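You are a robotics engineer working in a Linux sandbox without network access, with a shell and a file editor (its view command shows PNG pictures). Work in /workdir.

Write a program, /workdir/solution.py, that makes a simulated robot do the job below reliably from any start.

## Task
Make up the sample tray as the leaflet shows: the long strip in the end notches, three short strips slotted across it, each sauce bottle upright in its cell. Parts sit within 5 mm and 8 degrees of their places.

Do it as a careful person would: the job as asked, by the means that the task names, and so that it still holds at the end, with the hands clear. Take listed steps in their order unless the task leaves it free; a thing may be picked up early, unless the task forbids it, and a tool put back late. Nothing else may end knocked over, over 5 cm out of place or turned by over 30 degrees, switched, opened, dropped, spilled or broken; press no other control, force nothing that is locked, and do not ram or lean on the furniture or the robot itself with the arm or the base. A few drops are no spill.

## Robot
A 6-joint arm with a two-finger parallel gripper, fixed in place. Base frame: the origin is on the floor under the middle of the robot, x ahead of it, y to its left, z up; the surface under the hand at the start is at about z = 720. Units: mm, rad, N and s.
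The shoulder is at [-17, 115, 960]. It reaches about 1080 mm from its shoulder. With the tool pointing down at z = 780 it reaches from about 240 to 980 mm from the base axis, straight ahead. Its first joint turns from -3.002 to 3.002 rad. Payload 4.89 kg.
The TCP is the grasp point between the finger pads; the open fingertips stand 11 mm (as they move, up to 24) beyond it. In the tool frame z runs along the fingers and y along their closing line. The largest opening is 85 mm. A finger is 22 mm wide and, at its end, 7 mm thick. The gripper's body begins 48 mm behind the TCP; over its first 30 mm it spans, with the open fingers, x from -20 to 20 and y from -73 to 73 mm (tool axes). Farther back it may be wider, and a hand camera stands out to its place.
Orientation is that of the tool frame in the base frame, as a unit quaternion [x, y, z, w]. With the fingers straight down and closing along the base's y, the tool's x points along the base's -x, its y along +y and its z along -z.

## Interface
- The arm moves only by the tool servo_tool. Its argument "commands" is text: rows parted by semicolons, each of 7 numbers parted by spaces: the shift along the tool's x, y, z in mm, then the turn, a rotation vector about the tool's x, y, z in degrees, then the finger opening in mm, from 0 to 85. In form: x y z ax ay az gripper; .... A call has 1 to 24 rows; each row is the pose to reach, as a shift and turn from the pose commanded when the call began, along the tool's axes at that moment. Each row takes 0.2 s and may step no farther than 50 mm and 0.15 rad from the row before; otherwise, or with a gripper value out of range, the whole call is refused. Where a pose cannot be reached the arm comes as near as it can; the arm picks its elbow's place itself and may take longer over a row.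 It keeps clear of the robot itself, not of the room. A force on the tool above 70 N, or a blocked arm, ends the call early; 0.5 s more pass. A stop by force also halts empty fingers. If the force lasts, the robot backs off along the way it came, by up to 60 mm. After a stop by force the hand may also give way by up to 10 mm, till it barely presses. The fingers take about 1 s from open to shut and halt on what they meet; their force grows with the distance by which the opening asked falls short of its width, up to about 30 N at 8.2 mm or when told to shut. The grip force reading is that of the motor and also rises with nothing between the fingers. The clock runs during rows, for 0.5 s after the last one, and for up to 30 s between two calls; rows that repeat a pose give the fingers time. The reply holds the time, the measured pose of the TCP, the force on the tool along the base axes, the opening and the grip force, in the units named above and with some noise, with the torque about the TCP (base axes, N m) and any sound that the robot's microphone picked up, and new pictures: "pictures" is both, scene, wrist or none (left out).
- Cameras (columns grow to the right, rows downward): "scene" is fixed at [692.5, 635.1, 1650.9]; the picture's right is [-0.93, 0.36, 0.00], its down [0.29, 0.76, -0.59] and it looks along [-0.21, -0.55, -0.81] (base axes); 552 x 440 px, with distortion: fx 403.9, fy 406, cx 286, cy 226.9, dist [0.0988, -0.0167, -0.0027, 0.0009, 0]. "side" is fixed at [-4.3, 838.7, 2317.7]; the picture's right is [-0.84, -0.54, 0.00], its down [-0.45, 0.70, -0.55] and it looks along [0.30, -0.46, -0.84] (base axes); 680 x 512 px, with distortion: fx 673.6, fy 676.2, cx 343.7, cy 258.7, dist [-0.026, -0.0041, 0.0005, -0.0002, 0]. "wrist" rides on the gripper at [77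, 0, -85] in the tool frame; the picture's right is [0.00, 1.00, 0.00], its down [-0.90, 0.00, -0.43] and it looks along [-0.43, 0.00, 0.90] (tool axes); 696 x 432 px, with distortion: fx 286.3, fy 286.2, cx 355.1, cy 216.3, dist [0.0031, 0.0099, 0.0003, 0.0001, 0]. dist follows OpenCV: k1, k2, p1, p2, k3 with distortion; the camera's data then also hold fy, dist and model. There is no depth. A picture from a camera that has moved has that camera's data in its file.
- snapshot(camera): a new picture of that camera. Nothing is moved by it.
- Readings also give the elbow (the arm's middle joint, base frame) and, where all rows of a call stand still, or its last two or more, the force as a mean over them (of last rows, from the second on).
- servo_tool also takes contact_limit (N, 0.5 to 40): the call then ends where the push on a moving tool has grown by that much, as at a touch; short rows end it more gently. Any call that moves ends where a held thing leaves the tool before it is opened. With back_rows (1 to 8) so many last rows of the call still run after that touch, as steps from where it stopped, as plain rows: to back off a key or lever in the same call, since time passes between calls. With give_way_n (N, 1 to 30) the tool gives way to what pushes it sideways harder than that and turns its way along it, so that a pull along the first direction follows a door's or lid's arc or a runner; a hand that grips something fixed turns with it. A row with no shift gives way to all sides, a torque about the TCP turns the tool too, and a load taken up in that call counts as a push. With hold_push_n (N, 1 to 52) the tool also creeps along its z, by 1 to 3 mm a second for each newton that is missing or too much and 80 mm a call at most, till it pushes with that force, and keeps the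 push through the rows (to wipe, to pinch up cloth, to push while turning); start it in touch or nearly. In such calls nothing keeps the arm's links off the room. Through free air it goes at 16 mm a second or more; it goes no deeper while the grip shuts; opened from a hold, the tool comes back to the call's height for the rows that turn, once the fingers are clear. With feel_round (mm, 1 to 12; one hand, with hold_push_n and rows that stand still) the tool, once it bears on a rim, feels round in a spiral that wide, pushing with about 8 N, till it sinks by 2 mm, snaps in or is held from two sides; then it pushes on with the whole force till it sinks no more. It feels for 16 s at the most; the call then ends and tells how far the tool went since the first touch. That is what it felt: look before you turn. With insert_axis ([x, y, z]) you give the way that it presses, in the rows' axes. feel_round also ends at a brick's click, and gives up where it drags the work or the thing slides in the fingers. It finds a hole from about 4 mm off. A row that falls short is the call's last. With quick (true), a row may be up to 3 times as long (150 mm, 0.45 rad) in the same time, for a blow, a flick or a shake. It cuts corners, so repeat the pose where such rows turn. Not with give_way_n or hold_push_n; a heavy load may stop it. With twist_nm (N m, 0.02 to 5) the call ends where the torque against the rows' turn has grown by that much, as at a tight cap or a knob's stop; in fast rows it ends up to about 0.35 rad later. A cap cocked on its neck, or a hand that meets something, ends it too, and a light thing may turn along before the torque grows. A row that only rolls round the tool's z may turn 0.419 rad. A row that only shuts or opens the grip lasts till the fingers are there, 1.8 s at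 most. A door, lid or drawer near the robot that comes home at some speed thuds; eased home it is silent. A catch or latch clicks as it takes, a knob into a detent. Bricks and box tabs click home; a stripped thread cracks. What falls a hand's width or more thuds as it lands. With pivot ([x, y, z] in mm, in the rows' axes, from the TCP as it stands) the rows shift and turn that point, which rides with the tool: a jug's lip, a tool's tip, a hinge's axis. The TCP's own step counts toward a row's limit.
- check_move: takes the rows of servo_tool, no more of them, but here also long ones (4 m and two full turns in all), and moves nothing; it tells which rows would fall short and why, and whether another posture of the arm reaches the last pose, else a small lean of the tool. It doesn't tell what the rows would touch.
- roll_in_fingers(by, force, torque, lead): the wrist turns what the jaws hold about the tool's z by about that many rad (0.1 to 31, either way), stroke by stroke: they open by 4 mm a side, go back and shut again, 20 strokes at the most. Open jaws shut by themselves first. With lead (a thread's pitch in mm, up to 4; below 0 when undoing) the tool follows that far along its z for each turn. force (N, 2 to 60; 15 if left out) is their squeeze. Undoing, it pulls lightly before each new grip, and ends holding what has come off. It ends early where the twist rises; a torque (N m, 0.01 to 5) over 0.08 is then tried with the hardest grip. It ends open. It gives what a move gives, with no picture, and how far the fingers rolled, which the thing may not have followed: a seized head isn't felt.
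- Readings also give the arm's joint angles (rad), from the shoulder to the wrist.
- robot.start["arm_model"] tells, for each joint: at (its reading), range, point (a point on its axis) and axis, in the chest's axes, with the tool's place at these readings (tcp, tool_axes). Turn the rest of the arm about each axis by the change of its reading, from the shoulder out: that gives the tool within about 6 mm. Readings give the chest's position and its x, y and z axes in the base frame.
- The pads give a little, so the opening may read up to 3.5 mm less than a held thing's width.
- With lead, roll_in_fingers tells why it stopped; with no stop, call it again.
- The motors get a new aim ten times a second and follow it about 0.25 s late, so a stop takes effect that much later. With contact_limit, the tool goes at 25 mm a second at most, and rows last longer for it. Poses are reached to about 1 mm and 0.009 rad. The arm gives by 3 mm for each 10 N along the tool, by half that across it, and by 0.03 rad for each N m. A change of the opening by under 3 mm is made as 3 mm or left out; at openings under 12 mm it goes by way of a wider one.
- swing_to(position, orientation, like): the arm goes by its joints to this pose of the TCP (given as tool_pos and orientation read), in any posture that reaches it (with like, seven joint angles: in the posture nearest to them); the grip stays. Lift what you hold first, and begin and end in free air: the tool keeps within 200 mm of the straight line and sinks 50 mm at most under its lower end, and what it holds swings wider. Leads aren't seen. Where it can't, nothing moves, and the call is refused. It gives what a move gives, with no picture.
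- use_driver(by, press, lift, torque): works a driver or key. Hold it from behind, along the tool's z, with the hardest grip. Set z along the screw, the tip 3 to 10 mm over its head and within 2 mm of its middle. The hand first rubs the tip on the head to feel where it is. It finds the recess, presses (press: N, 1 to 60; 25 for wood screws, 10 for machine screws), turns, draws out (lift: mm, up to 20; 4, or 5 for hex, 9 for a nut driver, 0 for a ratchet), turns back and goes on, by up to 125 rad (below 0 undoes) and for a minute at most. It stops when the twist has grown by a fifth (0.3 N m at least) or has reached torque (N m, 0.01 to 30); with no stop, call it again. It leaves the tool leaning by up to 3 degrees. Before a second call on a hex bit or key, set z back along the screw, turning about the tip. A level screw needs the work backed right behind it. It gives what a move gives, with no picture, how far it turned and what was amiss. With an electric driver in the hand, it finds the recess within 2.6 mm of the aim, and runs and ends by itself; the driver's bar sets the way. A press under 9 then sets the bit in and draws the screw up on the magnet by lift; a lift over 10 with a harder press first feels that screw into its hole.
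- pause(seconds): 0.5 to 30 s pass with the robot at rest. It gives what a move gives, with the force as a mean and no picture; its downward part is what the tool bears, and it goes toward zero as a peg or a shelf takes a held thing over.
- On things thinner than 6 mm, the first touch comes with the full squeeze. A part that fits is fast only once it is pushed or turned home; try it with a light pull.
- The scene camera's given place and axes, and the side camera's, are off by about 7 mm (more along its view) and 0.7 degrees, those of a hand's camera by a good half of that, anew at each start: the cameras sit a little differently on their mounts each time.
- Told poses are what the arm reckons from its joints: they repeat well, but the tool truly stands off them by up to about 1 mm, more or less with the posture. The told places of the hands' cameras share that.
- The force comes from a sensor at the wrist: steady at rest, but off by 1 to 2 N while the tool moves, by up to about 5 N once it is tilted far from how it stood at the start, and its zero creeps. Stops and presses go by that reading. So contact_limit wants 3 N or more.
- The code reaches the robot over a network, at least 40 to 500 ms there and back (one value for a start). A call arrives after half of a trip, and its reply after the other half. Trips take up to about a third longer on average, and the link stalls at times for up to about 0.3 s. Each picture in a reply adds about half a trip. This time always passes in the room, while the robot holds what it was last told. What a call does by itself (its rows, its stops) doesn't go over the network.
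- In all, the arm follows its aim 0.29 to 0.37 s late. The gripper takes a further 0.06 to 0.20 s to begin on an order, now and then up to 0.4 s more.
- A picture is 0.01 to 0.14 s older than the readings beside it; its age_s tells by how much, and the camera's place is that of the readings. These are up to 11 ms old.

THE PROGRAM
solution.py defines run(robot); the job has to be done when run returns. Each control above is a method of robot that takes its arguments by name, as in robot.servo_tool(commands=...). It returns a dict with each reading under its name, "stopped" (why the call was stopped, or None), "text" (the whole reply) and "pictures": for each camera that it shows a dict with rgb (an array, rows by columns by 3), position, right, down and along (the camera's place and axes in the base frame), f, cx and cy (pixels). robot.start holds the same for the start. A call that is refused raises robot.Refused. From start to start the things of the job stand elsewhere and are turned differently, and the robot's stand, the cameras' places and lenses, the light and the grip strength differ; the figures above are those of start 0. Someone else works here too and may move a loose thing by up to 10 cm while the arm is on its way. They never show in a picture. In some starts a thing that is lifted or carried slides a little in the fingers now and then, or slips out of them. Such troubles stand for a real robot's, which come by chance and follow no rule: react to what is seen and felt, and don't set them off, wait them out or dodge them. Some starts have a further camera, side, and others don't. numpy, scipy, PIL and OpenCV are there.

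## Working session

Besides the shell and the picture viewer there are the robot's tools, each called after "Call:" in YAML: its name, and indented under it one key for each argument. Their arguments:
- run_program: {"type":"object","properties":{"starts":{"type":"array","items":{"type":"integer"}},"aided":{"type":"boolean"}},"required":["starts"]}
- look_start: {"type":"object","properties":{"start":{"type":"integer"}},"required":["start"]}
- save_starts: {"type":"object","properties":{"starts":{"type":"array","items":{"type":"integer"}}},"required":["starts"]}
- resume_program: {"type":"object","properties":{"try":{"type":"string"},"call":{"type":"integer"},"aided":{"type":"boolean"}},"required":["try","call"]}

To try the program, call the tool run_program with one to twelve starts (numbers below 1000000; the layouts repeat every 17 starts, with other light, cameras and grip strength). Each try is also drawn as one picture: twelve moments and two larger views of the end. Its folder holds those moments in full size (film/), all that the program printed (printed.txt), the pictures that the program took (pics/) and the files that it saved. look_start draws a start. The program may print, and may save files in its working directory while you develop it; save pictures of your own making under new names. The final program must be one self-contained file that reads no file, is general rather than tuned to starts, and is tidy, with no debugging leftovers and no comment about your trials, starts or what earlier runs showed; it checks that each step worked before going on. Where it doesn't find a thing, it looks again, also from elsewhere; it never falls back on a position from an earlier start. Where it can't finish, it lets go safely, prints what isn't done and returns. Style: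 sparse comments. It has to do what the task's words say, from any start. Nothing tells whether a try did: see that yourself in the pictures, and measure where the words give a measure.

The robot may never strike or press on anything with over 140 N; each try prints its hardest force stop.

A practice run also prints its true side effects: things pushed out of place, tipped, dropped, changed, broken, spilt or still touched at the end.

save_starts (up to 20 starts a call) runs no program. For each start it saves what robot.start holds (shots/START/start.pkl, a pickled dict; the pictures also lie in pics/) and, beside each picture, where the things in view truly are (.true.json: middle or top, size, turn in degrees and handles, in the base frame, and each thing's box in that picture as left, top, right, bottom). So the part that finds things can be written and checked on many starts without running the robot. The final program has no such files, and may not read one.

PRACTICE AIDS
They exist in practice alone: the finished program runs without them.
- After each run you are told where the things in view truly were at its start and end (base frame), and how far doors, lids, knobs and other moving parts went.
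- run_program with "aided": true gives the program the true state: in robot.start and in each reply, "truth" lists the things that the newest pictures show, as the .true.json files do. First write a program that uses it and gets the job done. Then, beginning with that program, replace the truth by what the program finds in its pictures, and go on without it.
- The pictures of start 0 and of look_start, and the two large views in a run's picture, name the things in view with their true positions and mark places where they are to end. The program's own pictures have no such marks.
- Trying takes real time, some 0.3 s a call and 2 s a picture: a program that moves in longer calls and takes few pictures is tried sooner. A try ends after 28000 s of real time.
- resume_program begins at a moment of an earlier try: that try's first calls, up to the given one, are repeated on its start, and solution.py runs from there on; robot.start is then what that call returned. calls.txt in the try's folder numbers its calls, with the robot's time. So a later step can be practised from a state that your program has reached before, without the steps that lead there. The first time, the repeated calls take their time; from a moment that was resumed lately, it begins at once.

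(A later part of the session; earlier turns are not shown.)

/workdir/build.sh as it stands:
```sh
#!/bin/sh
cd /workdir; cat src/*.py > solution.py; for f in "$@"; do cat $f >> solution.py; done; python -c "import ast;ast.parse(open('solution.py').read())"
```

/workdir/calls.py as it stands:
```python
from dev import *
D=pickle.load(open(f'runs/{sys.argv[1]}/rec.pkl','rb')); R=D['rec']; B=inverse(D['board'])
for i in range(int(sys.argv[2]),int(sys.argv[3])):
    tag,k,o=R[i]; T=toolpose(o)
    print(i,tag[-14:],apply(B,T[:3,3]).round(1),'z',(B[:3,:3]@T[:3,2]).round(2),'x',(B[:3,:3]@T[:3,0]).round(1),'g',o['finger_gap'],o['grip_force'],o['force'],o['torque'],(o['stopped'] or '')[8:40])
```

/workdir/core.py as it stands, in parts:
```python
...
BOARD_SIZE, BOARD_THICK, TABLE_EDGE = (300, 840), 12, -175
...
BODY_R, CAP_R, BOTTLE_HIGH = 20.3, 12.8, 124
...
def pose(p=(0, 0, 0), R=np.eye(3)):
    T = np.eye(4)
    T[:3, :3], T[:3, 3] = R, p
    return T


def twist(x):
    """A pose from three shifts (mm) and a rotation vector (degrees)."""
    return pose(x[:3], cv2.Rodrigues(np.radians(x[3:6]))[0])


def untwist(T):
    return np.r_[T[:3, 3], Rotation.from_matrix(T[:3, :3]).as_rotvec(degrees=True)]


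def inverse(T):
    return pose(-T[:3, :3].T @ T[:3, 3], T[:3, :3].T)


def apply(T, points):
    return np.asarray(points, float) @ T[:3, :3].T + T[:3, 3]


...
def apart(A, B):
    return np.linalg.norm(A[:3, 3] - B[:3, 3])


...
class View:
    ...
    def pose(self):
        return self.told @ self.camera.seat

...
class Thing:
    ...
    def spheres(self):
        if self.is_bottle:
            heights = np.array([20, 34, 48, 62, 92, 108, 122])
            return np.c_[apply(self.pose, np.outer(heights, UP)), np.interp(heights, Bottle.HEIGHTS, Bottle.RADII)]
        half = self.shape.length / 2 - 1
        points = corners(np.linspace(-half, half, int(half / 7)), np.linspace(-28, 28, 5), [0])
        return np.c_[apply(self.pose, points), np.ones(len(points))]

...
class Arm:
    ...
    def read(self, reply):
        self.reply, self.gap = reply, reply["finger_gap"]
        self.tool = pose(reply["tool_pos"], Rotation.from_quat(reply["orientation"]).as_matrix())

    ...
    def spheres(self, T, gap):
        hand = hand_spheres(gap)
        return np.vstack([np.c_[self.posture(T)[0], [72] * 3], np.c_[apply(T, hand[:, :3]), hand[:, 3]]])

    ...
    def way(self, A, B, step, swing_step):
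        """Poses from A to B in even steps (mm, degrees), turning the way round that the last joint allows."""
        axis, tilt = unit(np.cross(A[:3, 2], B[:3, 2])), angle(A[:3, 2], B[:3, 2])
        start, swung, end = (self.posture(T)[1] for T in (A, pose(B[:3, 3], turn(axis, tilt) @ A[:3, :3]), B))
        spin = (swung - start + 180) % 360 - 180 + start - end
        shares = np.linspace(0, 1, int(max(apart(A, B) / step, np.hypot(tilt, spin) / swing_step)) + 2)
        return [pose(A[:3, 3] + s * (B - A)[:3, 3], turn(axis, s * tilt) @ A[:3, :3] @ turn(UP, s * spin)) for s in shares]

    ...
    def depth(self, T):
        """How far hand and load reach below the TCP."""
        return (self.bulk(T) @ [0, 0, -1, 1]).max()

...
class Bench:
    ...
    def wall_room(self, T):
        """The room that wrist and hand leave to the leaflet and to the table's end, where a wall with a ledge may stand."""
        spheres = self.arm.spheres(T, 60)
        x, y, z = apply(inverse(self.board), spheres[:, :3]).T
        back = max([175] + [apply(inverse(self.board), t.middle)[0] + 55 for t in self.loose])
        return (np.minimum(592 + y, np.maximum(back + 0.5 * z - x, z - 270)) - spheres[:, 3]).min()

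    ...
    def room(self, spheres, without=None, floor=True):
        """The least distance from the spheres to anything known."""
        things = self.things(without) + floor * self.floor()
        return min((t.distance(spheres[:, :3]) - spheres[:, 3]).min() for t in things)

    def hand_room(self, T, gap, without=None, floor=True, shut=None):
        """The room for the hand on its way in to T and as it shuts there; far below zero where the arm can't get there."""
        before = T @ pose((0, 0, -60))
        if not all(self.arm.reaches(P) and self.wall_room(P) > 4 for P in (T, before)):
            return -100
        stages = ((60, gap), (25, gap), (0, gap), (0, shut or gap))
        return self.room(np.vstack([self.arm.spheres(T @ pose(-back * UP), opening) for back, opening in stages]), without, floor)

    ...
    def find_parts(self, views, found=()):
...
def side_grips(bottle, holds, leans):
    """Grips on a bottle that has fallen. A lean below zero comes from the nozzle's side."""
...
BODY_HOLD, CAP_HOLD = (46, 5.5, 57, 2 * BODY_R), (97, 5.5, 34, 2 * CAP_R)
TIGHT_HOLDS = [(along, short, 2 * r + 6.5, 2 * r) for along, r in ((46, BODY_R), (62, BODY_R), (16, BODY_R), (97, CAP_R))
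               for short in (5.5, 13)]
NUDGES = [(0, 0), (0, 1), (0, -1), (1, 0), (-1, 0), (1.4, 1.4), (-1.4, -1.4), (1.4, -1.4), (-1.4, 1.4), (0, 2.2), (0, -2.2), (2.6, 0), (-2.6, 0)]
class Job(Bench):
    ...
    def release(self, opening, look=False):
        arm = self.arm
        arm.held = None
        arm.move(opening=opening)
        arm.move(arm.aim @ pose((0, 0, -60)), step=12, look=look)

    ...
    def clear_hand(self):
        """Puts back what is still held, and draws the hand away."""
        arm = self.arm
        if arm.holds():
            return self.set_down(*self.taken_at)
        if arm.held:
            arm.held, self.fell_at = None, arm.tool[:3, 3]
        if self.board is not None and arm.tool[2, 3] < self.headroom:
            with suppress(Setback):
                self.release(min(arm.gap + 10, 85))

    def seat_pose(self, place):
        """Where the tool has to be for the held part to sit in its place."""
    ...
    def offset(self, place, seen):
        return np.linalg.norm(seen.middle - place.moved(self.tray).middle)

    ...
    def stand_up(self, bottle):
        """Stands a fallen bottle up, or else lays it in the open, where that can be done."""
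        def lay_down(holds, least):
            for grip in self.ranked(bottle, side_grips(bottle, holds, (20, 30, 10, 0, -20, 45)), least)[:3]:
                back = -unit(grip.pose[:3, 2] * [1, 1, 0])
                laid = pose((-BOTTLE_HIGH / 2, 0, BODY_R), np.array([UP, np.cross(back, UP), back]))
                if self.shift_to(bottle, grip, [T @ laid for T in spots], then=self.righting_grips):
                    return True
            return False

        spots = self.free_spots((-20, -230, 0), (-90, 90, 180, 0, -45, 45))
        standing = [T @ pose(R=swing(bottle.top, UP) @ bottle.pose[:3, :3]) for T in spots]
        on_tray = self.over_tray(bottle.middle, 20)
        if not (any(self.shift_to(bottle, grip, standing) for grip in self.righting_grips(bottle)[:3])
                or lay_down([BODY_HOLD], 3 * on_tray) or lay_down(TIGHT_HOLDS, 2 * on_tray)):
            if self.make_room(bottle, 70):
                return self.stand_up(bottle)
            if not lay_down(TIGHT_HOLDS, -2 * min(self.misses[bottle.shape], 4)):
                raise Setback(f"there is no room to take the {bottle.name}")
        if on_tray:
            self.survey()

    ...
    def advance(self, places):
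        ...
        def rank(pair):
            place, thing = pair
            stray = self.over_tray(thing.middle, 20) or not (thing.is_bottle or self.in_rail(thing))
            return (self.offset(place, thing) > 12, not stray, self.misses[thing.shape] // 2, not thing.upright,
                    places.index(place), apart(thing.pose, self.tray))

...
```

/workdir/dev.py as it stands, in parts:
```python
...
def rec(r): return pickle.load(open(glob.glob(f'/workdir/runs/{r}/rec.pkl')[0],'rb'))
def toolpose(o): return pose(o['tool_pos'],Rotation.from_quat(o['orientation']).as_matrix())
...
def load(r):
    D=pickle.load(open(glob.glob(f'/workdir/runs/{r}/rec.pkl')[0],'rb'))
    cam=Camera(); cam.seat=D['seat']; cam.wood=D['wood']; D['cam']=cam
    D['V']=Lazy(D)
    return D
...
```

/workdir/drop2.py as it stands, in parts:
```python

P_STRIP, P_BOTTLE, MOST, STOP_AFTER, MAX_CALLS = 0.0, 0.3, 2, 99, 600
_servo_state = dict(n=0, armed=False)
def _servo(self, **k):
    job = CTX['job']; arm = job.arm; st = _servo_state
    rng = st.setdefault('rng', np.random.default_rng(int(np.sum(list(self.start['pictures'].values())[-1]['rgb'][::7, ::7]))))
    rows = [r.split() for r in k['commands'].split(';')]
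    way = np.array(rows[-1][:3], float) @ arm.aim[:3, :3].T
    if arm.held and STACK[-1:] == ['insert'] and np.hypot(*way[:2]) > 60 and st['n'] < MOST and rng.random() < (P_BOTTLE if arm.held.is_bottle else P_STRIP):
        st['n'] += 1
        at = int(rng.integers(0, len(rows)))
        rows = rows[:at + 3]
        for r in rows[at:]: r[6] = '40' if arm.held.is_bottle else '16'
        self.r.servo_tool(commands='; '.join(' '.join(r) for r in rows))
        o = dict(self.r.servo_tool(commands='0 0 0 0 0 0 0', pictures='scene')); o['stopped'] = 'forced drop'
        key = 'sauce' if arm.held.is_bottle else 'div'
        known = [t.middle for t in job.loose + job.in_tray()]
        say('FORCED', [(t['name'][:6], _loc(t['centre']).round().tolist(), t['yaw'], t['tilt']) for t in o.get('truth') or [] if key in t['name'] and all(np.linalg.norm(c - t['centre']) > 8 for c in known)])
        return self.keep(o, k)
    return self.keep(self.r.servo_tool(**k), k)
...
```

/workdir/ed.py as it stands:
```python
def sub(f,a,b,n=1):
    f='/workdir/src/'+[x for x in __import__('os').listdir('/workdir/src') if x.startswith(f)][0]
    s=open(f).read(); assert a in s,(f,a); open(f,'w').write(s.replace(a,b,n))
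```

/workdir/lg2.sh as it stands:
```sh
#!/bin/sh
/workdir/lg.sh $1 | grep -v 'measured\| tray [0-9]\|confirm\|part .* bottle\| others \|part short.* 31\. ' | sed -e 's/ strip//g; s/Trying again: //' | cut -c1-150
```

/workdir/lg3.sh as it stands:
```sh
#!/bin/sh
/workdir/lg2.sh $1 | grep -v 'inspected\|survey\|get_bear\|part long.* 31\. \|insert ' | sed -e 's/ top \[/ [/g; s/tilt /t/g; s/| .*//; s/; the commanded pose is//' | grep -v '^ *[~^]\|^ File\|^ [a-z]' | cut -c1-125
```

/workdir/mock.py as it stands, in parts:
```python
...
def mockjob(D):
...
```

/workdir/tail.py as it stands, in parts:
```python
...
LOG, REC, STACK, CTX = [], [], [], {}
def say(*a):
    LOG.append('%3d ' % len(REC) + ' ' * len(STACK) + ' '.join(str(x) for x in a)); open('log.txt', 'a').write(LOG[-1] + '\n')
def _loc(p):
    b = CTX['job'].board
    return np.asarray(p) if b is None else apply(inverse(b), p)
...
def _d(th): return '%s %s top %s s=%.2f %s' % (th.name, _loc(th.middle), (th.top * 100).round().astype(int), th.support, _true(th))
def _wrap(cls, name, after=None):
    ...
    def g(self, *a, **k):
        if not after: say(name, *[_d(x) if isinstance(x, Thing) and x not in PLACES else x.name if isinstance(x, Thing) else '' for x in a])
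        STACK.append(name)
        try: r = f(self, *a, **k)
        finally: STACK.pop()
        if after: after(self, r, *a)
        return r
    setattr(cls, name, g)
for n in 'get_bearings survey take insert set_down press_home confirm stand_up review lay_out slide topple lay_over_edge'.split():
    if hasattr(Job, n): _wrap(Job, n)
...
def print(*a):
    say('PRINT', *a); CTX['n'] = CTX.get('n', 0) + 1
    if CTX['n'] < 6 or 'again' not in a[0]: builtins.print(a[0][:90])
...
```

```bash
cd /workdir; cat > t30.py <<'E'
from mock import *
D=load('014_start17'); j=mockjob(D); j.find_parts([D['V'][i] for i in list(D['V'])[1:6]])
j.loose=[t for t in j.loose if t.is_bottle and not t.upright]; B=inverse(j.board)
for t in j.loose:
    print(t.name,apply(B,t.middle),B[:3,:3]@t.top)
    out=[]
    for h in TIGHT_HOLDS+[(103,5.5,32,25.6),(103,13,32,25.6),(103,17,32,25.6),(97,17,32,25.6)]:
        for lean in (20,30,10,0,-20,45,60):
            for g in side_grips(t,[h],[lean]):
                T=t.pose@g.pose; sp=np.vstack([j.arm.spheres(T,g.opening),j.arm.spheres(T,g.width)])
                out.append((round(j.hand_room(T,g.opening,t,True,g.width),1),h[:2],lean,'wall %.0f'%j.wall_room(T),'nofloor %.1f'%j.room(sp,t,False)))
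    for o in sorted(out,key=lambda o:-o[0])[:9]: print(o)
E
python t30.py; grep -c . runs/021_start102/calls.txt
```

```text
green bottle [  28.31 -507.76    8.52] [ 0.02 -1.    0.02]
(np.float64(4.5), (103, 17), 10, 'wall 7', 'nofloor 4.5')
(np.float64(2.5), (103, 13), 10, 'wall 6', 'nofloor 2.5')
(np.float64(1.5), (103, 17), 20, 'wall 32', 'nofloor 1.5')
(np.float64(0.5), (103, 17), 30, 'wall 11', 'nofloor 0.5')
(np.float64(0.5), (103, 17), 30, 'wall 33', 'nofloor 0.5')
(np.float64(-0.5), (103, 13), 20, 'wall 31', 'nofloor -0.5')
(np.float64(-1.1), (103, 13), 30, 'wall 9', 'nofloor -1.1')
(np.float64(-1.1), (103, 13), 30, 'wall 31', 'nofloor -1.1')
(np.float64(-1.4), (97, 17), 10, 'wall 12', 'nofloor -1.4')
red bottle [ -12.47 -504.54    8.1 ] [ 0.05 -1.    0.01]
(np.float64(-1.5), (97, 17), 10, 'wall 21', 'nofloor -1.5')
(np.float64(-1.7), (103, 17), 10, 'wall 16', 'nofloor -1.7')
(np.float64(-1.7), (97, 17), 20, 'wall 41', 'nofloor -1.7')
(np.float64(-1.8), (103, 13), 30, 'wall 11', 'nofloor -1.8')
(np.float64(-1.8), (103, 13), 30, 'wall 34', 'nofloor -1.8')
(np.float64(-1.9), (103, 13), 20, 'wall 33', 'nofloor -1.9')
(np.float64(-1.9), (103, 17), 20, 'wall 35', 'nofloor -1.9')
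(np.float64(-2.0), (103, 13), 10, 'wall 16', 'nofloor -2.0')
(np.float64(-2.0), (103, 17), 30, 'wall 13', 'nofloor -2.0')
280
```

```bash
cd /workdir; python - <<'E'
from ed import sub
sub('f','''TIGHT_HOLDS = [(along, short, 2 * r + 6.5, 2 * r) for along, r in ((46, BODY_R), (62, BODY_R), (16, BODY_R), (97, CAP_R))
               for short in (5.5, 13)]''','''TIGHT_HOLDS = [(along, short, 2 * r + 6, 2 * r) for short in (5.5, 14)
               for along, r in ((46, BODY_R), (62, BODY_R), (16, BODY_R), (96, CAP_R), (100, CAP_R))]''')
sub('f','''-2 * min(self.misses[bottle.shape], 4)''','''-3 * min(self.misses[bottle.shape], 3)''')
s=open('tail.py').read()
s=s.replace("lay_over_edge'.split()","lay_over_edge make_room'.split()")
s=s.replace("if not after: say(name, *[_d(x)","if not after and name == 'take': say('grip open %.0f along %.0f toolz' % (a[1].opening, a[1].pose[2, 3]), (CTX['job'].board[:3, :3].T @ (a[0].pose @ a[1].pose)[:3, 2] * 10).round()) if not a[0].upright else 0\n        if not after: say(name, *[_d(x)")
open('tail.py','w').write(s)
E
python mock.py 014_start17 2>&1 | grep toolz | grep -v "along 109\|strip" | cut -c1-190; ./build.sh tail.py
```

```text
green bottle at [  28. -508.    9.] open 32 along 94 room -1.7 toolz [ 0.  -0.2 -1. ] | 29,-539@49 -80,-336@51 -80,-336@66 -25,-276@66 -25,-276@24 | room 21 reach 1 wall 12 t 0.3
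green bottle at [ -25. -245.   20.] open 57 along 50 room 2.3 toolz [-0.   0.7 -0.7] | -25,-232@73 -21,-244@47 -21,-244@24 | room 68 reach 1 wall 76 t 0.2
red bottle at [ -12. -505.    8.] open 57 along 46 room 3.9 toolz [ 0. -0. -1.] | -13,-488@19 -80,-378@19 -25,-229@20 -25,-229@24 | room 74 reach 1 wall 27 t 0.3
red bottle at [ -25. -245.   20.] open 57 along 50 room 2.3 toolz [-0.   0.7 -0.7] | -25,-232@73 -21,-244@47 -21,-244@24 | room 68 reach 1 wall 76 t 0.2
```

Call:
run_program:
  starts: [17,14,105,12]
  aided: true

```text
start 17: the program ran to its end; ended at 698 s after 287 calls; force stops 0; side effects: none; picture: runs/022_start17/film.png
truly, at the start (base frame, mm): long divider strip middle [565.0, 317.0, 763.0], turned 0.0 degrees; short divider strip middle [535.0, 367.0, 763.0], turned 0.0 degrees; short divider strip middle [535.0, 417.0, 763.0], turned 0.0 degrees; short divider strip middle [535.0, 467.0, 763.0], turned 0.0 degrees; red sauce bottle middle [446.0, 40.0, 794.0], turned 114.0 degrees; yellow sauce bottle middle [502.0, -177.0, 794.0], turned -17.0 degrees; green sauce bottle middle [603.0, -425.0, 740.0], turned -179.0 degrees; white sauce bottle middle [647.0, -102.0, 794.0], turned -38.0 degrees; red sauce bottle middle [562.0, -422.0, 740.0], turned -177.0 degrees; yellow sauce bottle middle [640.0, -188.0, 794.0], turned -90.0 degrees; green sauce bottle middle [573.0, -196.0, 794.0], turned 32.0 degrees; white sauce bottle middle [450.0, 125.0, 794.0], turned -85.0 degrees; rubber ball middle [660.0, -268.0, 754.0], turned -90.0 degrees
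truly, at the end (base frame, mm): long divider strip middle [600.0, 82.0, 765.0], turned 90.0 degrees; short divider strip middle [600.0, 35.0, 765.0], turned 0.0 degrees; short divider strip middle [600.0, 82.0, 765.0], turned 0.0 degrees; short divider strip middle [601.0, 129.0, 765.0], turned 0.0 degrees; red sauce bottle middle [624.0, 153.0, 798.0], turned 113.0 degrees; yellow sauce bottle middle [576.0, 59.0, 798.0], turned -16.0 degrees; green sauce bottle middle [576.0, 106.0, 798.0], turned 168.0 degrees; white sauce bottle middle [576.0, 152.0, 798.0], turned -39.0 degrees; red sauce bottle middle [576.0, 12.0, 798.0], turned -174.0 degrees; yellow sauce bottle middle [623.0, 106.0, 798.0], turned -90.0 degrees; green sauce bottle middle [623.0, 59.0, 798.0], turned 33.0 degrees; white sauce bottle middle [623.0, 11.0, 798.0], turned -84.0 degrees; white sample tray middle [600.0, 82.0, 753.0], turned -90.0 degrees; bottle work board middle [575.0, 82.0, 733.0], turned -90.0 degrees; sample tray leaflet middle [939.0, 46.0, 853.0], turned -85.0 degrees; rubber ball middle [660.0, -268.0, 754.0], turned -90.0 degrees
truly, parts that move: lid left corner tab turns from 85 (shut) to 0 (open) degrees: -0 at the start, -0 to -0 on the way, -0 at the end; lid left corner tab turns from 85 (shut) to 0 (open) degrees: -0 at the start, -0 to -0 on the way, -0 at the end
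Trying again: the red bottle is not where it was
The tray is made up.

start 14: the program ran to its end; ended at 555 s after 292 calls; force stops 0; side effects: none; picture: runs/022_start14/film.png
truly, at the start (base frame, mm): long divider strip middle [665.0, 417.0, 763.0], turned 0.0 degrees; short divider strip middle [635.0, 467.0, 763.0], turned 0.0 degrees; short divider strip middle [635.0, 517.0, 763.0], turned 0.0 degrees; short divider strip middle [635.0, 567.0, 763.0], turned 0.0 degrees; red sauce bottle middle [592.0, 25.0, 794.0], turned 151.0 degrees; yellow sauce bottle middle [594.0, -84.0, 794.0], turned 83.0 degrees; green sauce bottle middle [653.0, -316.0, 740.0], turned 177.0 degrees; white sauce bottle middle [747.0, 45.0, 794.0], turned 135.0 degrees; red sauce bottle middle [609.0, -321.0, 740.0], turned -164.0 degrees; yellow sauce bottle middle [602.0, -160.0, 794.0], turned -40.0 degrees; green sauce bottle middle [655.0, -88.0, 794.0], turned -90.0 degrees; white sauce bottle middle [578.0, 112.0, 794.0], turned 169.0 degrees; rubber ball middle [760.0, -168.0, 754.0], turned -90.0 degrees; white sample tray middle [700.0, 182.0, 753.0], turned -90.0 degrees; bottle work board middle [675.0, 182.0, 733.0], turned -90.0 degrees
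truly, at the end (base frame, mm): long divider strip middle [700.0, 182.0, 765.0], turned 90.0 degrees; short divider strip middle [700.0, 135.0, 765.0], turned 0.0 degrees; short divider strip middle [700.0, 182.0, 765.0], turned 0.0 degrees; short divider strip middle [700.0, 229.0, 765.0], turned 0.0 degrees; red sauce bottle middle [724.0, 253.0, 798.0], turned 152.0 degrees; yellow sauce bottle middle [724.0, 205.0, 798.0], turned 82.0 degrees; green sauce bottle middle [676.0, 205.0, 798.0], turned -80.0 degrees; white sauce bottle middle [676.0, 253.0, 798.0], turned 135.0 degrees; red sauce bottle middle [677.0, 112.0, 798.0], turned -43.0 degrees; yellow sauce bottle middle [676.0, 159.0, 798.0], turned -43.0 degrees; green sauce bottle middle [723.0, 159.0, 798.0], turned -90.0 degrees; white sauce bottle middle [723.0, 112.0, 798.0], turned 168.0 degrees; white sample tray middle [700.0, 182.0, 753.0], turned -90.0 degrees; bottle work board middle [675.0, 182.0, 733.0], turned -90.0 degrees; sample tray leaflet middle [989.0, 168.0, 853.0], turned -81.0 degrees; rubber ball middle [760.0, -168.0, 754.0], turned -90.0 degrees
truly, parts that move: lid left corner tab turns from 85 (shut) to 0 (open) degrees: -0 at the start, -0 to -0 on the way, -0 at the end; lid left corner tab turns from 85 (shut) to 0 (open) degrees: -0 at the start, -0 to -0 on the way, -0 at the end; lid left corner tab turns from 85 (shut) to 0 (open) degrees: -0 at the start, -0 to -0 on the way, -0 at the end
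Trying again: stopped in row 11: the held thing left the tool; the commanded pose is now t
Trying again: the hand did not get there
The tray is made up.

start 105: the program ran to its end; ended at 462 s after 217 calls; force stops 0; side effects: none; picture: runs/022_start105/film.png
truly, at the start (base frame, mm): long divider strip middle [615.0, 367.0, 763.0], turned 0.0 degrees; short divider strip middle [585.0, 417.0, 763.0], turned 0.0 degrees; short divider strip middle [585.0, 467.0, 763.0], turned 0.0 degrees; short divider strip middle [585.0, 517.0, 763.0], turned 0.0 degrees; red sauce bottle middle [494.0, 185.0, 794.0], turned 142.0 degrees; yellow sauce bottle middle [513.0, -77.0, 794.0], turned 120.0 degrees; green sauce bottle middle [528.0, -267.0, 794.0], turned 111.0 degrees; white sauce bottle middle [560.0, 35.0, 794.0], turned 94.0 degrees; red sauce bottle middle [605.0, -218.0, 794.0], turned -90.0 degrees; yellow sauce bottle middle [700.0, -47.0, 794.0], turned -129.0 degrees; green sauce bottle middle [580.0, -89.0, 794.0], turned -174.0 degrees; white sauce bottle middle [635.0, -18.0, 794.0], turned 170.0 degrees; white sample tray middle [650.0, 132.0, 753.0], turned -90.0 degrees; bottle work board middle [625.0, 132.0, 733.0], turned -90.0 degrees; rubber ball middle [710.0, -218.0, 754.0], turned -90.0 degrees
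truly, at the end (base frame, mm): long divider strip middle [651.0, 130.0, 765.0], turned -90.0 degrees; short divider strip middle [651.0, 83.0, 765.0], turned -3.0 degrees; short divider strip middle [651.0, 129.0, 765.0], turned -1.0 degrees; short divider strip middle [650.0, 176.0, 765.0], turned -1.0 degrees; red sauce bottle middle [675.0, 200.0, 798.0], turned 141.0 degrees; yellow sauce bottle middle [627.0, 106.0, 798.0], turned 120.0 degrees; green sauce bottle middle [627.0, 153.0, 798.0], turned 109.0 degrees; white sauce bottle middle [674.0, 59.0, 798.0], turned 95.0 degrees; red sauce bottle middle [626.0, 62.0, 798.0], turned -81.0 degrees; yellow sauce bottle middle [675.0, 153.0, 798.0], turned -131.0 degrees; green sauce bottle middle [673.0, 106.0, 798.0], turned -173.0 degrees; white sauce bottle middle [628.0, 203.0, 798.0], turned 170.0 degrees; white sample tray middle [651.0, 131.0, 753.0], turned -90.0 degrees; bottle work board middle [625.0, 132.0, 733.0], turned -90.0 degrees; rubber ball middle [710.0, -218.0, 754.0], turned -90.0 degrees; sample tray leaflet middle [990.0, 196.0, 853.0], turned -103.0 degrees
truly, parts that move: lid left corner tab turns from 85 (shut) to 0 (open) degrees: -0 at the start, -0 to -0 on the way, -0 at the end; lid left corner tab turns from 85 (shut) to 0 (open) degrees: -0 at the start, -0 to -0 on the way, -0 at the end
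The tray is made up.

start 12: the program ran to its end; ended at 508 s after 260 calls; force stops 0; side effects: none; picture: runs/022_start12/film.png
truly, at the start (base frame, mm): long divider strip middle [105.0, 765.0, 763.0], turned 45.0 degrees; short divider strip middle [48.0, 779.0, 763.0], turned 45.0 degrees; short divider strip middle [13.0, 815.0, 763.0], turned 45.0 degrees; short divider strip middle [-22.0, 850.0, 763.0], turned 45.0 degrees; red sauce bottle middle [472.0, 513.0, 794.0], turned -18.0 degrees; yellow sauce bottle middle [354.0, 321.0, 794.0], turned 96.0 degrees; green sauce bottle middle [514.0, 217.0, 782.0], turned -129.0 degrees; white sauce bottle middle [270.0, 458.0, 794.0], turned -112.0 degrees; red sauce bottle middle [648.0, 264.0, 740.0], turned -134.0 degrees; yellow sauce bottle middle [515.0, 461.0, 794.0], turned -45.0 degrees; green sauce bottle middle [455.0, 401.0, 794.0], turned -45.0 degrees; white sauce bottle middle [356.0, 472.0, 794.0], turned -69.0 degrees; rubber ball middle [586.0, 418.0, 754.0], turned -45.0 degrees
truly, at the end (base frame, mm): long divider strip middle [295.0, 624.0, 765.0], turned 135.0 degrees; short divider strip middle [329.0, 591.0, 765.0], turned 45.0 degrees; short divider strip middle [295.0, 624.0, 765.0], turned 45.0 degrees; short divider strip middle [262.0, 657.0, 765.0], turned 45.0 degrees; red sauce bottle middle [262.0, 690.0, 798.0], turned -19.0 degrees; yellow sauce bottle middle [295.0, 591.0, 798.0], turned 95.0 degrees; green sauce bottle middle [263.0, 623.0, 798.0], turned -128.0 degrees; white sauce bottle middle [229.0, 657.0, 798.0], turned -113.0 degrees; red sauce bottle middle [328.0, 557.0, 798.0], turned 28.0 degrees; yellow sauce bottle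 middle [295.0, 658.0, 798.0], turned -63.0 degrees; green sauce bottle middle [329.0, 623.0, 798.0], turned -45.0 degrees; white sauce bottle middle [362.0, 591.0, 798.0], turned -61.0 degrees; white sample tray middle [295.0, 624.0, 753.0], turned -45.0 degrees; bottle work board middle [278.0, 606.0, 733.0], turned -45.0 degrees; sample tray leaflet middle [552.0, 836.0, 853.0], turned -47.0 degrees; rubber ball middle [586.0, 418.0, 754.0], turned -45.0 degrees
truly, parts that move: lid left corner tab turns from 85 (shut) to 0 (open) degrees: -0 at the start, -0 to -0 on the way, -0 at the end; lid left corner tab turns from 85 (shut) to 0 (open) degrees: -0 at the start, -0 to -0 on the way, -0 at the end
Trying again: stopped in row 4: the held thing left the tool; the commanded pose is now th
The tray is made up.
```

```bash
cd /workdir; f() { ./lg3.sh $1 | grep -v "row .* touch" | grep -B${2:-3} -A${3:-4} "PRINT" | grep -v "made up" ; }; f 022_start17 7 6| head -24; echo; f 022_start14 3 5 | head -30; echo; grep "stop\|measured" runs/022_start105/log.txt | sed -e 's/stopped in row//; s/: the force.*tcp//; s/top.*off/off/' | cut -c1-100 | awk '$1>120 && $1<215' | head -20
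```

```text
181 take green bottle [ 28.1 -507.6 8. ] [ 3 -100 0] s=0.97 err [ 0.5 -0.8 -0. ] t90 
186 set_down 
197 stand_up green bottle [ -25.6 -243.2 20.2] [ 1 -100 -1] s=0.92 err [ 0.5 -1.5 0.2] t90
197 grip open 57 along 50 toolz [-0. 7. -7.]
197 take green bottle [ -25.6 -243.2 20.2] [ 1 -100 -1] s=0.92 err [ 0.5 -1.5 0.2] t90 
202 set_down 
212 take green bottle [ -24.9 -244.7 62. ] s=0.63 err [1.2 0.1 0. ] 
230 PRINT the red bottle is not where it was
240 stand_up red bottle [ -59.1 -509.5 8.6] [ 10 -99 0] s=0.96 err [ 0.3 -0.7 0.6] t90
240 grip open 57 along 46 toolz [ -0. 0. -10.]
240 take red bottle [ -59.1 -509.5 8.6] [ 10 -99 0] s=0.96 err [ 0.3 -0.7 0.6] t90 
245 set_down 
254 stand_up red bottle [ -25.6 -244.9 20.5] [ 1 -100 -1] s=0.94 err [-0.5 -0.1 0.5] t90
254 grip open 57 along 50 toolz [-0. 7. -7.]
254 take red bottle [ -25.6 -244.9 20.5] [ 1 -100 -1] s=0.94 err [-0.5 -0.1 0.5] t90 
259 set_down 
269 take red bottle [ -25.4 -244.6 62. ] s=0.82 err [0.7 0.2 0. ] 
283 review
288 cpu 18 t 698 mem 294

145 take white bottle [ 73. -136.9 62. ] s=0.72 err [ 0.3 0.2 -0. ] 
161 take yellow bottle [ -72. -341.9 62. ] s=0.79 err [ 0.3 0.1 -0. ] 
167 stop row 11: the held thing left the tool tcp [-70.6 -56. 133. ] F [0.2, -3.0, 6.9] gap 10.4
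170 PRINT the hand did not get there
178 take yellow bottle [-72.4 -90.4 62. ] s=0.75 err [-0.2 -0.4 -0. ] 
195 stand_up green bottle [ -21.2 -498.3 7.3] [ -5 -100 1] s=0.92 err [ 0.1 -0.3 -0.7] t90
195 grip open 47 along 6 toolz [-0. -7. -7.]
195 take green bottle [ -21.2 -498.3 7.3] [ -5 -100 1] s=0.92 err [ 0.1 -0.3 -0.7] t90 
200 set_down 
--
265 set_down 
274 take red bottle [ -23.3 -245.5 62. ] s=0.75 err [-0.1 -0.4 -0. ] 
288 review
293 cpu 20 t 555 mem 294

121  measured yellow bottle [49.7 20.6 66. ] off [ 0.3 -1.2 -0. ]
134  stop  22 [ 49.1 -25.6 113.2] F [0.0, 0.0, 0.6] gap 25.6
137  measured green bottle [ 48.1 -26.   66. ] off [-0.9 -1.  -0. ]
148  stop  22 [ 49.1 -72.3 113.3] F [-0.1, 0.2, 0.4] gap 26.0
151  measured white bottle [ 49.1 -72.6  66. ] off [ 0.1 -0.3 -0. ]
164  stop  22 [  2.9  68.4 112.4] F [-0.1, -0.3, 0.8] gap 25.6
167  measured white bottle [ 3.8 70.5 66. ] off [1.  1.5 0. ]
180  stop  22 [  2.1  21.4 113.6] F [0.0, -0.1, 0.6] gap 25.6
183  measured green bottle [ 2.3 21.1 66. ] off [ 0.1 -0.9 -0. ]
195  stop  22 [  2.2 -25.3 113.2] F [-0.1, -0.3, 0.7] gap 26.0
198  measured yellow bottle [  2.1 -26.   66. ] off [ 0.5 -0.9 -0. ]
210  stop  22 [  1.7 -72.6 112.8] F [-0.4, -0.2, 0.7] gap 25.6
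213  measured red bottle [  1.4 -69.8  66. ] off [-0.4  2.4  0. ]
```

```bash
cd /workdir; python calls.py 022_start14 165 171; python - <<'E'
import pickle
R=pickle.load(open('/workdir/runs/022_start14/rec.pkl','rb'))['rec']
for i in (167,168,169): print(i,R[i][1]['commands'][-60:],'|',R[i][2]['text'][-260:].replace('\n',' '))
E
grep "stop" runs/022_start105/log.txt | sed -e 's/stopped in row//; s/: the force.*tcp//' | cut -c1-100 | head -8; grep -B3 -A6 PRINT runs/022_start12/log.txt | grep -v "measured\| tray \|part" | cut -c1-150 | head
```

```text
165 take [ -71.6 -341.6  138.2] z [ 0. -0. -1.] x [-1. -0. -0.] g 25.6 41.1 [0.4, -0.4, -0.5] [0.08, 0.06, 0.0] 
166 insert [-70.6 -56.  133. ] z [ 0.   -0.03 -1.  ] x [-1. -0. -0.] g 10.4 40.4 [0.2, -3.0, 6.9] [-0.47, 0.1, 0.0] in row 11: the held thing left t
167  [-70.9 -55.8 133.1] z [ 0.   -0.03 -1.  ] x [-1. -0. -0.] g 20.9 0.1 [-0.4, 0.1, 0.1] [-0.01, -0.05, 0.02] 
168  [-71.4 -55.3 190.4] z [ 0.   -0.01 -1.  ] x [-1. -0.  0.] g 20.9 0.1 [0.1, -0.2, -0.4] [0.04, 0.02, 0.0] 
169 survey [   7.5 -304.7  334.4] z [-0.01  0.02 -1.  ] x [-1.  0.  0.] g 84.8 0.1 [-0.1, -0.3, -0.4] [0.05, -0.01, 0.0] 
170 survey [ -57.2 -374.5  342.1] z [ 0.01 -0.   -1.  ] x [-1.  0. -0.] g 84.8 0.0 [0.3, 0.3, 0.2] [-0.03, 0.06, 0.0] 
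167 0.000 0.000 0.000 0.000 0.000 0.000 20.400 | p_force: 0.1 joint angles: [0.002, 0.344, 0.0, 1.929, 2.276, 1.606, -0.002] elbow: [204.0, 7.0, 1359.9] joints allow a turn about the tool's z of: [2.967, -2.967] chest position: [0.0, 0.0, 959.9] chest axes: [[1.0, 0.0, 0.0], [0.0, 1.0, 0.0], [0.0, 0.0, 1.0]]
168 0.000 20.400; 0.000 0.000 -60.000 0.000 -0.000 -0.000 20.400 | _force: 0.1 joint angles: [-0.009, 0.258, 0.0, 1.868, 2.128, 1.583, -0.012] elbow: [167.9, 6.0, 1370.9] joints allow a turn about the tool's z of: [2.967, -2.967] chest position: [0.0, 0.0, 959.9] chest axes: [[1.0, 0.0, 0.0], [0.0, 1.0, 0.0], [0.0, 0.0, 1.0]]
169  85.000; -77.724 -251.398 -140.438 -1.948 0.229 0.332 85.000 | t angles: [-0.415, 0.321, 0.0, 1.386, 1.691, 1.553, -0.414] elbow: [185.0, -48.0, 1362.9] joints allow a turn about the tool's z of: [3.316, -2.618] chest position: [0.1, 0.0, 959.9] chest axes: [[1.0, -0.0001, -0.0001], [0.0001, 1.0, 0.0], [0.0001, 0.0, 1.0]]
 25  stop  19 [25.6  0.5 58. ] F [-0.1, 0.2, 0.2] gap 2.9
 42  stop  19 [ 45.9 -47.6  58.4] F [-0.3, -0.1, 0.8] gap 2.9
 62  stop  17 [45.3 -0.7 70.5] F [0.4, 0.0, -0.2] gap 2.9
 66  stop  12 [47.5 -1.1 86.5] F [-0.2, -0.5, 0.4] gap 0.0
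 69  stop  12 [ 3.5 -0.9 86.4] F [-0.1, 0.2, 1.1] gap 0.0
 87  stop  19 [46.3 45.4 57.9] F [-0.1, 0.0, 0.1] gap 2.9
103  stop  22 [ 50.4  68.4 112.8] F [0.0, 0.5, 0.2] gap 25.6
118  stop  22 [ 49.9  21.3 113.3] F [-0.3, 0.1, 0.5] gap 25.6
103 inspected yellow bottle [  65.3 -269.9   62. ] top [  0   0 100] s=0.78 err [ 0.1  0.7 -0. ] tilt 0
103 take yellow bottle [  65.3 -269.9   62. ] top [  0   0 100] s=0.78 err [ 0.1  0.7 -0. ] tilt 0 
108  stop stopped in row 4: the held thing left the tool; the commanded pose is  tcp [  65.9 -269.9  138.8] F [-0.4, 0.2, 0.1] gap 7.2
110 survey
--
261 cpu 20 t 508 mem 295
```

```bash
cd /workdir; cat > t31.py <<'E'
from dev import *
for r in sys.argv[1:]:
    D=pickle.load(open(f'runs/{r}/rec.pkl','rb')); R=D['rec']; A=toolpose(R[0][2]); out=[]
    for i in range(1,len(R)):
        tag,k,o=R[i]; T=toolpose(o); last=np.array(k['commands'].split(';')[-1].split(),float); S=A; A=A@twist(last[:6])
        if o['stopped'] and "row's line" in o['stopped']:
            w=last[:6]; A=S@twist(w*(apply(inverse(S),T[:3,3])@w[:3]/(w[:3]@w[:3])))
        elif o['stopped'] or apart(A,T)>8: A=T
        e=untwist(inverse(A)@T)
        if abs(last[2]+60)<1e-6: out.append('%d:%.1f,%.1f,%.1f/%.1f'%(i,*e[:3],np.linalg.norm(e[3:])))
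    print(r,' '.join(out))
E
python t31.py 022_start14 022_start17 022_start105 022_start12
```

```text
022_start14 26:0.1,-0.0,-0.3/0.2 43:0.2,-0.1,-0.3/0.2 63:0.3,0.0,-0.1/0.2 82:0.4,-0.3,0.5/0.2 99:0.1,0.3,0.3/0.3 114:0.1,0.5,0.4/0.3 129:0.5,0.7,0.6/0.3 143:0.5,0.4,0.1/0.3 159:0.6,0.2,0.5/0.2 168:0.6,-1.2,2.6/1.3 190:0.2,0.7,0.5/0.4 209:-0.5,-0.5,0.1/0.3 224:-0.0,0.2,0.9/0.4 240:-0.1,-0.2,0.1/0.5 256:-0.1,0.3,0.3/0.4 271:-0.2,-0.1,0.7/0.4 287:-0.2,-0.1,-0.1/0.4
022_start17 26:0.1,0.7,0.3/0.2 43:0.3,-0.1,0.6/0.1 63:0.2,-0.1,0.5/0.0 82:0.3,-0.2,-0.0/0.3 99:0.4,0.6,0.4/0.3 115:0.4,-0.1,0.1/0.1 130:1.0,-0.0,0.3/0.2 145:0.5,-0.1,-0.3/0.1 161:1.0,0.4,0.1/0.1 176:0.7,-0.2,-0.2/0.1 193:0.3,-0.4,-0.4/0.2 208:-0.1,-0.3,0.3/0.3 225:0.7,0.4,0.3/0.3 250:0.4,-0.5,-0.2/0.3 265:-0.4,-0.7,1.0/0.3 282:0.6,0.4,0.2/0.3
022_start105 26:0.0,-0.5,0.1/0.3 43:-0.0,-0.7,-0.1/0.4 63:0.3,0.2,-0.3/0.4 88:-0.3,-0.6,-0.3/0.4 105:-0.2,-0.5,0.1/0.2 120:-0.4,-0.7,0.3/0.1 136:-0.0,-0.4,-0.1/0.4 150:0.4,0.0,0.1/0.3 166:0.0,-0.9,-0.0/0.3 182:-0.0,-0.5,-0.1/0.3 197:0.5,-0.2,0.2/0.3 212:0.3,-0.7,0.1/0.3
022_start12 26:-0.6,-0.2,-0.3/0.1 43:-0.3,-0.2,-0.6/0.3 63:-0.1,0.3,-0.2/0.2 83:-0.1,0.2,0.4/0.3 101:-0.4,-0.0,-0.0/0.1 109:0.5,0.1,-0.0/0.2 131:0.3,0.4,-0.0/0.3 146:-0.0,0.0,0.5/0.2 161:0.1,-0.0,0.5/0.2 176:-0.4,-0.3,0.1/0.1 192:-0.4,-0.3,-0.6/0.1 207:-0.2,0.1,0.3/0.1 224:-0.4,-0.3,0.1/0.2 239:0.5,0.3,0.7/0.2 255:-0.2,0.1,0.4/0.1
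```

```bash
cd /workdir; python - <<'E'
from ed import sub
sub('f','''                self.release(min(arm.gap + 10, 85))
''','''                self.release(min(arm.gap + 10, 85))
            arm.aim = arm.tool
''')
sub('f','''            return (self.offset(place, thing) > 12, not stray, self.misses[thing.shape] // 2, not thing.upright,
                    places.index(place), apart(thing.pose, self.tray))''','''            # Of lying bottles the one nearest the table's edge goes first, so that no neighbour is rolled toward it.
            lying = 0 if thing.upright else apply(inverse(self.board), thing.middle)[0] - TABLE_EDGE + 50
            return (self.offset(place, thing) > 12, not stray, self.misses[thing.shape] // 2, lying,
                    places.index(place), apart(thing.pose, self.tray))''')
s=open('drop2.py').read()
s=s.replace("np.hypot(*way[:2]) > 60 and","np.hypot(*way[:2]) > 50 and (arm.aim[2, 3] - arm.depth(arm.aim) > 790 or rng.random() < 0.15) and")
s=s.replace("at = int(rng.integers(0, len(rows)))","at = int(rng.integers(0, max(len(rows) - 1, 1)))")
s=s.replace("0.0, 0.3, 2, 99, 600","0.0, 0.3, 3, 99, 700")
s=s.replace("(t['name'][:6], _loc(t['centre']).round().tolist(), t['yaw'], t['tilt'])","'%s %s t%d' % (t['name'][:3], _loc(t['centre']).round().astype(int), t['tilt'])").replace("pictures='scene'","pictures='scene'")
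open('drop2.py','w').write(s)
E
./build.sh tail.py drop2.py; cat > res.py <<'E'
import sys,glob,pickle,numpy as np
for f in sorted(glob.glob(f'/workdir/runs/{sys.argv[1]}*/log.txt')):
    L=open(f).read().split('\n'); print('==',f.split('/')[3],L[-2][:40])
    last=None
    for l in L:
        if 'FORCED' in l or ('PRINT' in l and 'forced drop' not in l) or 'make_room' in l or 'Error' in l:
            l=' '.join(l.replace('Trying again: ','').replace('PRINT','').replace("'",'').split())[:110]
            if l.split(' ',1)[1]!=last: print('  ',l)
            last=l.split(' ',1)[1]
E
```

```text
(no output)
```

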